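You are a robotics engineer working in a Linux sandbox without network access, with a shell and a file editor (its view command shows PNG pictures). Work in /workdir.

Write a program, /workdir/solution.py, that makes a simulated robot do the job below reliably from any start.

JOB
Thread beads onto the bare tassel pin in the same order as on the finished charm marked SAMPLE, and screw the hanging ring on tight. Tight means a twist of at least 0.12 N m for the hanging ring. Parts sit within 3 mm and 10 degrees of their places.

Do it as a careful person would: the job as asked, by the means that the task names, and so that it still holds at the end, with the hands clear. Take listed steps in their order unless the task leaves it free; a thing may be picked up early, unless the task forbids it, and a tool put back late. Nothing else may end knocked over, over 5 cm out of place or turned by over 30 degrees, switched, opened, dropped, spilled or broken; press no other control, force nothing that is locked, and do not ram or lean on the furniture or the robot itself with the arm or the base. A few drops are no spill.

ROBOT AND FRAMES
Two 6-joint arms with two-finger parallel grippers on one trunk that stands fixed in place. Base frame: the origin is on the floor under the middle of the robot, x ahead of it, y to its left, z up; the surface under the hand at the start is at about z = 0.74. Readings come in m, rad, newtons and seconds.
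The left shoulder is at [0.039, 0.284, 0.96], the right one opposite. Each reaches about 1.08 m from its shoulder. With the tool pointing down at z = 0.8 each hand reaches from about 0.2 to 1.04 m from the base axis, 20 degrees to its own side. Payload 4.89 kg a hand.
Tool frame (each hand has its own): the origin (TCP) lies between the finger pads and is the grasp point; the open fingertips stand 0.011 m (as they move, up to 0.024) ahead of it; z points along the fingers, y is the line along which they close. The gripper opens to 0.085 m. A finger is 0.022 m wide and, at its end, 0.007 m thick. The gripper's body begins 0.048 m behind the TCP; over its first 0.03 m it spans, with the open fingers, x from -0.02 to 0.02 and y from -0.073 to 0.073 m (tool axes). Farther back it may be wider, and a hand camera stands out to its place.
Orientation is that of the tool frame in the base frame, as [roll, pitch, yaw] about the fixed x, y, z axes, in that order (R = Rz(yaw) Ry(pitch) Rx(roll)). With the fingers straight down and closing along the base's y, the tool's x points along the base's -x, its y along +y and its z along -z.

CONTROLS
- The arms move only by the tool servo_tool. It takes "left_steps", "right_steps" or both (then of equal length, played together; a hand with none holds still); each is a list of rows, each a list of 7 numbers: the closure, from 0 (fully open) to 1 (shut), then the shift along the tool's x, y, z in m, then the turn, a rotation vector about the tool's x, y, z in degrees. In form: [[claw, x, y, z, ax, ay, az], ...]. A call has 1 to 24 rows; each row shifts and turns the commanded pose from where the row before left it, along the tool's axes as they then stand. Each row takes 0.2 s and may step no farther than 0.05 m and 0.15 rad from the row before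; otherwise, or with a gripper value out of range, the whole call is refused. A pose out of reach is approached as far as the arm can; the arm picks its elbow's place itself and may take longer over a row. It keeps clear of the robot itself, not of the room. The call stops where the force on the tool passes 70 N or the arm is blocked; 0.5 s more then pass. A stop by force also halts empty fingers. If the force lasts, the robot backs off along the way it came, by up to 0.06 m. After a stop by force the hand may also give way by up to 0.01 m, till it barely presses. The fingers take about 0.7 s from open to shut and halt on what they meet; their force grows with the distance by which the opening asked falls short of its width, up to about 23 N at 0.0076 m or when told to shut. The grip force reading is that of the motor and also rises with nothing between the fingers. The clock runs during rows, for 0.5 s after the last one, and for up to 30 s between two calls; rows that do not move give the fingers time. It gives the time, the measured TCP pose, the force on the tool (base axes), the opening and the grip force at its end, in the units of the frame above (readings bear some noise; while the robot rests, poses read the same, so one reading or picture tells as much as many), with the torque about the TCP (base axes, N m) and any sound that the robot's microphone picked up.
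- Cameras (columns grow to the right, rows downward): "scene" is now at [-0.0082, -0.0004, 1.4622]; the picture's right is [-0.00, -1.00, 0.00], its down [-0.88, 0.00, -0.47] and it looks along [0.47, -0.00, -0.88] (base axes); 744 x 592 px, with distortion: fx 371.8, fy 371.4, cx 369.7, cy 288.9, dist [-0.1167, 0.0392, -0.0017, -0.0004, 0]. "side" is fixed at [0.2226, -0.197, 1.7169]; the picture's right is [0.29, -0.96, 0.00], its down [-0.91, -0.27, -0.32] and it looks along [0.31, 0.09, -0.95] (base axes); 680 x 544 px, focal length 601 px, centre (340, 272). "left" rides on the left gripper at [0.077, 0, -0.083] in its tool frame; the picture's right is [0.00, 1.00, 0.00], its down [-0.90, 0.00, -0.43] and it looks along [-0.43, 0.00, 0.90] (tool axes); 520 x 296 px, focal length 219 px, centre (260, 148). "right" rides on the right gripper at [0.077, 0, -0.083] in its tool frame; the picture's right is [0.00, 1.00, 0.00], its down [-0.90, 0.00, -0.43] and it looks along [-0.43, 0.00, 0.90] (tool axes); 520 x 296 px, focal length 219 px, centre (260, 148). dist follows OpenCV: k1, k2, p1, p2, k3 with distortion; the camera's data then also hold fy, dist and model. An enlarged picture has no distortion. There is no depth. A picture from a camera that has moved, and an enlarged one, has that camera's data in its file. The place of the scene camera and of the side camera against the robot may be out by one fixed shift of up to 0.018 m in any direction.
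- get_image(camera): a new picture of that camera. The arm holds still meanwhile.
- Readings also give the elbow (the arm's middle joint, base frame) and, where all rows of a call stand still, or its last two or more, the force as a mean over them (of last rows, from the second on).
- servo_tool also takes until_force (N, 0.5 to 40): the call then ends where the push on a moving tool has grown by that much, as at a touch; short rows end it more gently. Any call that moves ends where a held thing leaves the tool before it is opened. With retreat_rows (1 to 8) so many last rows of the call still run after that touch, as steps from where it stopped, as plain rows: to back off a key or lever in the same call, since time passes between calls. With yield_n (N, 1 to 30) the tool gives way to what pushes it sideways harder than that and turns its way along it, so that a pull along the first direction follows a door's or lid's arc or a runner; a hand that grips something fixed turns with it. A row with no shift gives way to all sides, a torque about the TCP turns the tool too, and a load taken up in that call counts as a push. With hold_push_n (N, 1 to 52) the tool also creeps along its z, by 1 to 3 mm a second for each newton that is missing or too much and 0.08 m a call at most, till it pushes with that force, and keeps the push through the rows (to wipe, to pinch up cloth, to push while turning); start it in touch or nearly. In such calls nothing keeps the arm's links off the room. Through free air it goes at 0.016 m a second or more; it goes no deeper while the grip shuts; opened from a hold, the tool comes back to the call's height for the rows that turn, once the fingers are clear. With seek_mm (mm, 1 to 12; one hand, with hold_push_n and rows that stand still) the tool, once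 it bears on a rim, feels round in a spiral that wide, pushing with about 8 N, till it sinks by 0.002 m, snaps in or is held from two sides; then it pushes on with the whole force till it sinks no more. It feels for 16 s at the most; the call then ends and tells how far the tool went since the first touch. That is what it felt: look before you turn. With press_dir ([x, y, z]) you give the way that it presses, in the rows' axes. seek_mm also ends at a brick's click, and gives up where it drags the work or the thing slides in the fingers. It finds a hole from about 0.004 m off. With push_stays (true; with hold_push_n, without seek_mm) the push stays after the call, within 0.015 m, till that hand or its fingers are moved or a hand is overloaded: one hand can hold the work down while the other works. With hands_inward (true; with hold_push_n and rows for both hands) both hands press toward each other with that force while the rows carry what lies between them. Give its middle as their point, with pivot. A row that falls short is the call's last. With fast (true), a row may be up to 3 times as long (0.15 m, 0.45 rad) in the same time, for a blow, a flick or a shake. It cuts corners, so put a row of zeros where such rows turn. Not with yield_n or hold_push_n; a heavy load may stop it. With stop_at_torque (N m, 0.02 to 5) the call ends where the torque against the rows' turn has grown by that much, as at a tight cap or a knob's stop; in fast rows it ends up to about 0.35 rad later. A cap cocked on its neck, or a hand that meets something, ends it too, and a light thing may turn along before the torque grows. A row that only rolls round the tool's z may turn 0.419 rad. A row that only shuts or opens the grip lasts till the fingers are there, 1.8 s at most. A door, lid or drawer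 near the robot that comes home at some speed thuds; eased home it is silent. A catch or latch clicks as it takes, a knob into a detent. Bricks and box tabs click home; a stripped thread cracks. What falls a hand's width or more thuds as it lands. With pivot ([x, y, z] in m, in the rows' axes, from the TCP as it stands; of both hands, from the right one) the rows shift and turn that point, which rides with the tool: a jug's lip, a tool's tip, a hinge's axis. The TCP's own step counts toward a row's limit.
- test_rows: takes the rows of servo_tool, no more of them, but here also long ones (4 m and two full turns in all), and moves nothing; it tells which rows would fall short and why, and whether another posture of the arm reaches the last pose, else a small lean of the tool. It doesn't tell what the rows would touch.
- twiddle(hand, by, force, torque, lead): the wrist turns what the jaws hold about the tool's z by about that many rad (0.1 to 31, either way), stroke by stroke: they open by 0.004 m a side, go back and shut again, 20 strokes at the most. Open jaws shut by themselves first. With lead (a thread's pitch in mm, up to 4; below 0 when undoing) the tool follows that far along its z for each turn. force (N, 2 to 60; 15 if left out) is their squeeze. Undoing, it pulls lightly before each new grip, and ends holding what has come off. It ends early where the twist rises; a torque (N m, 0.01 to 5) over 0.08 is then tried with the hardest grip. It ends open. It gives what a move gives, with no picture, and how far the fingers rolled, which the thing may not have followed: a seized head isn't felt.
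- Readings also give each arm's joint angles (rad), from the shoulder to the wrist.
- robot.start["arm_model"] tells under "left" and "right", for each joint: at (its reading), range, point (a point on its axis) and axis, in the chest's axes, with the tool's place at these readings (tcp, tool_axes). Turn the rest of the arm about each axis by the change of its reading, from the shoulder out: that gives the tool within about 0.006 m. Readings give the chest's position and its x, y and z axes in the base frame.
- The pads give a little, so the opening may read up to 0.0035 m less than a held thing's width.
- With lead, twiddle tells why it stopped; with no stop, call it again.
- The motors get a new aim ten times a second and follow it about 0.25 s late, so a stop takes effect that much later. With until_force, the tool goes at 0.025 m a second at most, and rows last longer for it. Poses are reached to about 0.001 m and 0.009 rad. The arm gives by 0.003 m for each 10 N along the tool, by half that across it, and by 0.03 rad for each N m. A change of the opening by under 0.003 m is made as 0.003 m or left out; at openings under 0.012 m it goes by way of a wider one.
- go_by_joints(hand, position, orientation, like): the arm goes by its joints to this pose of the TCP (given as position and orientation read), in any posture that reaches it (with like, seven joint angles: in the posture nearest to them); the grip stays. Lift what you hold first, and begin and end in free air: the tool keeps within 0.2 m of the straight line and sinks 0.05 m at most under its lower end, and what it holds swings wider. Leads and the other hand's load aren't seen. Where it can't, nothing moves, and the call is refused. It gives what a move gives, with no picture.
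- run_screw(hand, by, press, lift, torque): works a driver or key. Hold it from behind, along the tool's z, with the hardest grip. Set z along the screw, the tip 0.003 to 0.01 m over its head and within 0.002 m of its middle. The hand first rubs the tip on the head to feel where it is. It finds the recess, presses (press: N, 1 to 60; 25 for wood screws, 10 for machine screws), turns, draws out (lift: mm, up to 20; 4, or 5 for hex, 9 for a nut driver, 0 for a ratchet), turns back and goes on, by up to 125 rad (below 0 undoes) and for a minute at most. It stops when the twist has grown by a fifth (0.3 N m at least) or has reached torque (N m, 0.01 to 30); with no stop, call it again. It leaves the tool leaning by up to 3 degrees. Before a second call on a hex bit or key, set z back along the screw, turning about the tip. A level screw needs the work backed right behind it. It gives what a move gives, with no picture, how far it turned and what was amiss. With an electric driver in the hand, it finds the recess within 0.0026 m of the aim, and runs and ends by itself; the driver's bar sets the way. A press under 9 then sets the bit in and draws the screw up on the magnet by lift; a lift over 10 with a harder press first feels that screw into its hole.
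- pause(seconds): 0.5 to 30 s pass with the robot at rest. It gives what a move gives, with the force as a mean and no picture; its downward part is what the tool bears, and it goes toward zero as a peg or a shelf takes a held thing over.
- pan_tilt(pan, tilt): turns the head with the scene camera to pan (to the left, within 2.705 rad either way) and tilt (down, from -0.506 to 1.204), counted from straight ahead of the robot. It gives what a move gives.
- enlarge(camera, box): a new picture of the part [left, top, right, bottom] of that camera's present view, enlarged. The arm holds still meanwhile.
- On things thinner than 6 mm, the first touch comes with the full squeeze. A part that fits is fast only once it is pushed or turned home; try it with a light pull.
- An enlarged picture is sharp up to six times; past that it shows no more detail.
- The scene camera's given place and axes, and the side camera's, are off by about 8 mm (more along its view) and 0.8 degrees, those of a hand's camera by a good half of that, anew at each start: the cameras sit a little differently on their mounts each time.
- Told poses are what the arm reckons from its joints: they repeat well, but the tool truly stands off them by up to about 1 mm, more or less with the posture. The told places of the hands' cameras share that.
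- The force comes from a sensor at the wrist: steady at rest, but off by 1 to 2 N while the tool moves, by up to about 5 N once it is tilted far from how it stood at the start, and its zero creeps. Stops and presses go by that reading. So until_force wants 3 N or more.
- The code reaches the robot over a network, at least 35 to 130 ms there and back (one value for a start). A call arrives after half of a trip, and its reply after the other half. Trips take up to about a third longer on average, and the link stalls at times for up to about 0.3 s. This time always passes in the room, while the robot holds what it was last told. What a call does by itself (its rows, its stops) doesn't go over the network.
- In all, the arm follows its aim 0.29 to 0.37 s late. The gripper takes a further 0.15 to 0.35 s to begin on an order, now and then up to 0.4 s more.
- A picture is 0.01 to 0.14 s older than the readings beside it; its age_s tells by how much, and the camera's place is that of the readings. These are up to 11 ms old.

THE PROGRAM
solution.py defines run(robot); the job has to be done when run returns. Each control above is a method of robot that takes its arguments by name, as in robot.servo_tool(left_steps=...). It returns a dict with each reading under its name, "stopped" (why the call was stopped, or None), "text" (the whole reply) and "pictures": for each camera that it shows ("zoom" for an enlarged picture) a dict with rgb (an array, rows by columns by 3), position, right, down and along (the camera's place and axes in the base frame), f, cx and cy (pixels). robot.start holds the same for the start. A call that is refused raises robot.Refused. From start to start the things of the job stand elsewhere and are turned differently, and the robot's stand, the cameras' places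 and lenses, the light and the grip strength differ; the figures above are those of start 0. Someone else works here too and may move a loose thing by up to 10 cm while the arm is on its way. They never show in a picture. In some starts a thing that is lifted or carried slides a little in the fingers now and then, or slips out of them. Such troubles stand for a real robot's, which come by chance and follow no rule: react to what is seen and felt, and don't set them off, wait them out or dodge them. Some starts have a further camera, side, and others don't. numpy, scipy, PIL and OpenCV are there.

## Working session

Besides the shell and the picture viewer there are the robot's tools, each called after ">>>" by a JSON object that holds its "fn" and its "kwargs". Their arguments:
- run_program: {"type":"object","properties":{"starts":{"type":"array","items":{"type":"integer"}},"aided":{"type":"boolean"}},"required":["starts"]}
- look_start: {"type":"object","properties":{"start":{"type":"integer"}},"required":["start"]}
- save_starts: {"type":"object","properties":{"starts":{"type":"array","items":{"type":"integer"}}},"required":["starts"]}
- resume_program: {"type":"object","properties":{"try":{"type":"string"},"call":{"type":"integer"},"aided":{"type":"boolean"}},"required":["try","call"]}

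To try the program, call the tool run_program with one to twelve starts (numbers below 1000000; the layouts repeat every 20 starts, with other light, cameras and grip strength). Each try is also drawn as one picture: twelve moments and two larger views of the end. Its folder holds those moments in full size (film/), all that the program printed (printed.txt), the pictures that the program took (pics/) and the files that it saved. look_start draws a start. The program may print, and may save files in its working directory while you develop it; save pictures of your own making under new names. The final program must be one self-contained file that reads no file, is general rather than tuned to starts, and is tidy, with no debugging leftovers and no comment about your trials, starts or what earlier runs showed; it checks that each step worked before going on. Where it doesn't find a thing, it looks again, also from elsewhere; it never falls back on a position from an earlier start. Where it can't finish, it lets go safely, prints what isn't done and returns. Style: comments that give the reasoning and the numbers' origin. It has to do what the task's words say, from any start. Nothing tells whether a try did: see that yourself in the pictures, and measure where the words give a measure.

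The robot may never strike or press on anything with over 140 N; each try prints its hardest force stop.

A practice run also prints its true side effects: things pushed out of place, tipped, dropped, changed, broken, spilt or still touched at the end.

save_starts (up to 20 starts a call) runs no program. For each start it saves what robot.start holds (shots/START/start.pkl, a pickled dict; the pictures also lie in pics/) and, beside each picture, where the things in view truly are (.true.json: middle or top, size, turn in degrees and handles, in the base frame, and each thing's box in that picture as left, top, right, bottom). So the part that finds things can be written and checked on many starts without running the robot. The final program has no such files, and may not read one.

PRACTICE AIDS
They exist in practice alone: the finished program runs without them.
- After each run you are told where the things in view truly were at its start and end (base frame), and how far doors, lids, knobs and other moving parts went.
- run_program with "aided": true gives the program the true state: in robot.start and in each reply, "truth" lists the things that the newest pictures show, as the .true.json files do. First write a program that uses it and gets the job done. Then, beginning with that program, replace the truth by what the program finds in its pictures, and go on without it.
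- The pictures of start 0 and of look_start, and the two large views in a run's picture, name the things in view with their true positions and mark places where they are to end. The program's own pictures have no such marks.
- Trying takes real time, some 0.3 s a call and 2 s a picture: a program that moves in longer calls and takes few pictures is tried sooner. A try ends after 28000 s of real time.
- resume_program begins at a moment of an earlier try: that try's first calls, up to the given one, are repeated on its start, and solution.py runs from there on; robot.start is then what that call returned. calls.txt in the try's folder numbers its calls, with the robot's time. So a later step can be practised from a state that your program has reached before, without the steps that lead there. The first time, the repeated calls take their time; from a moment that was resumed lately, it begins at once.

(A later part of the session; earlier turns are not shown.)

```bash
cd /workdir && cmp solution.py dev/core.py && cmp solution.py runs/051_start292/solution.py && cmp solution.py runs/050_start240/solution.py && echo same
ls -d runs/05[01]_* | wc -l; grep -l "^Done" runs/05[01]_*/printed.txt | wc -l
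grep "Trying again" runs/05[01]_*/printed.txt | cut -c1-150; grep -h "twist of" runs/05[01]_*/printed.txt | sort | uniq -c
echo earlier; grep -l "^Done" runs/04[345]_*/printed.txt | wc -l; ls -d runs/04[345]_* | wc -l
python - <<'E'
import cv2, glob, numpy as np
d='/workdir/runs/051_start268'
print(sorted(glob.glob(d+'/film/*'))[-4:])
E
```

```text
same
24
24
runs/050_start243/printed.txt:Trying again: the gold spacer was not seen where it had been.
runs/050_start243/printed.txt:Trying again: the gold spacer could not be put over the tip as it was held.
runs/050_start247/printed.txt:Trying again: the gold spacer was not seen where it had been.
runs/050_start248/printed.txt:Trying again: the long amber was not seen where it had been.
runs/050_start248/printed.txt:Trying again: the long amber could not be put over the tip as it was held.
runs/051_start250/printed.txt:Trying again: the right arm was stopped: stopped in row 6 (right hand): the held thing left the tool; the commanded pose
runs/051_start250/printed.txt:Trying again: the right arm was stopped: stopped in row 6 (right hand): the held thing left the tool; the commanded pose
runs/051_start251/printed.txt:Trying again: the long amber was not seen where it had been.
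runs/051_start259/printed.txt:Trying again: the red barrel was not seen where it had been.
runs/051_start268/printed.txt:Trying again: the fingers got no proper hold of the long amber.
runs/051_start268/printed.txt:Trying again: the right arm was stopped: stopped in row 16 (right hand): the held thing left the tool; the commanded pos
      7 The ring took 4.1 turns, and a twist of 0.20 N m.
      3 The ring took 4.1 turns, and a twist of 0.21 N m.
      7 The ring took 4.1 turns, and a twist of 0.22 N m.
      2 The ring took 4.1 turns, and a twist of 0.23 N m.
      2 The ring took 4.1 turns, and a twist of 0.24 N m.
      1 The ring took 4.1 turns, and a twist of 0.25 N m.
      1 The ring took 4.1 turns, and a twist of 0.26 N m.
      1 The ring took 4.1 turns, and a twist of 0.27 N m.
earlier
24
26
['/workdir/runs/051_start268/film/08_330s.png', '/workdir/runs/051_start268/film/09_410s.png', '/workdir/runs/051_start268/film/10_542s.png', '/workdir/runs/051_start268/film/11_642s.png']
```

View /workdir/runs/051_start292/film.png

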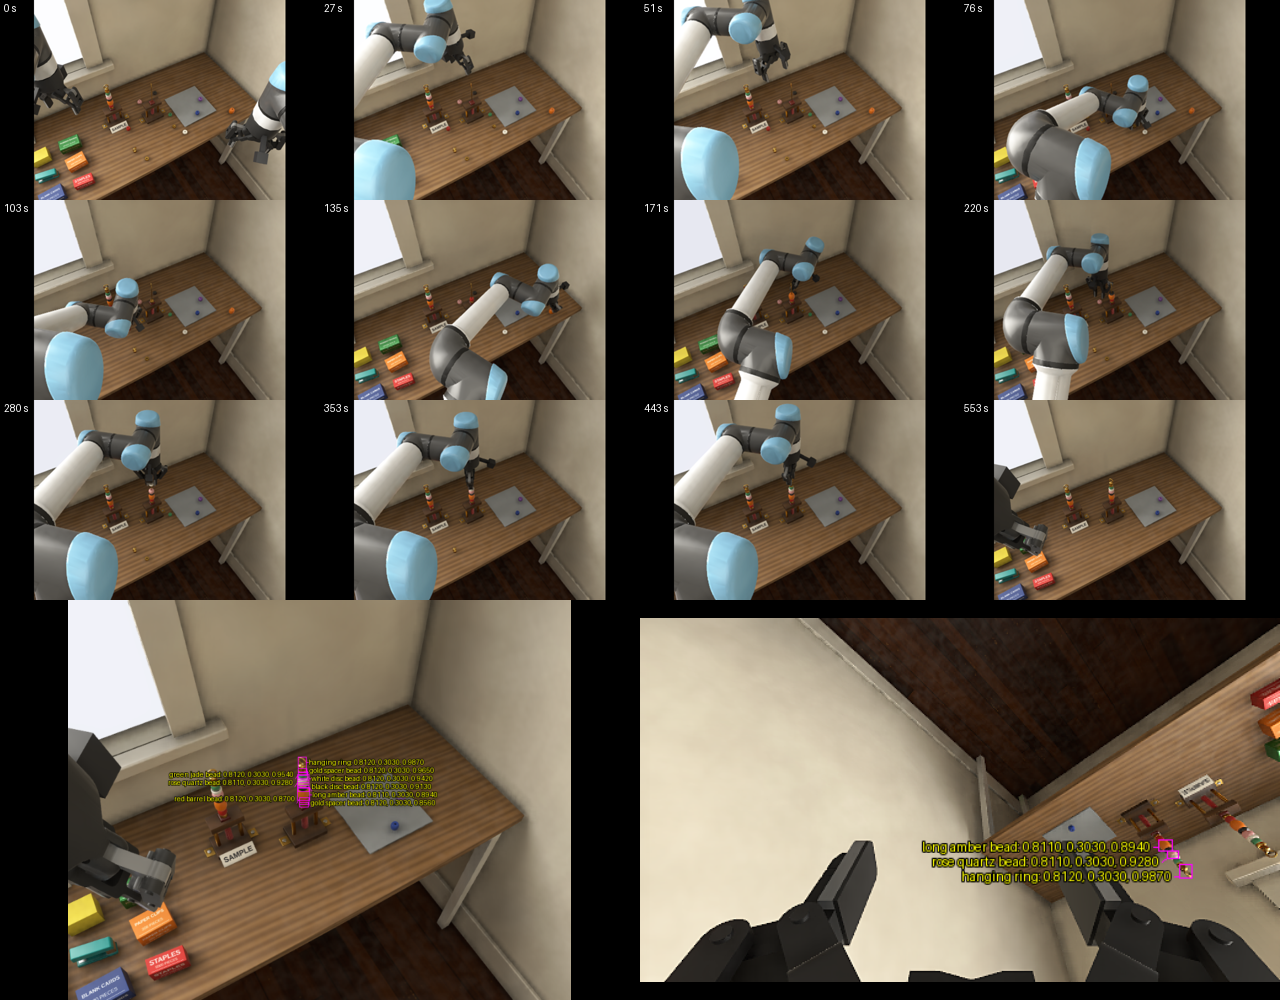

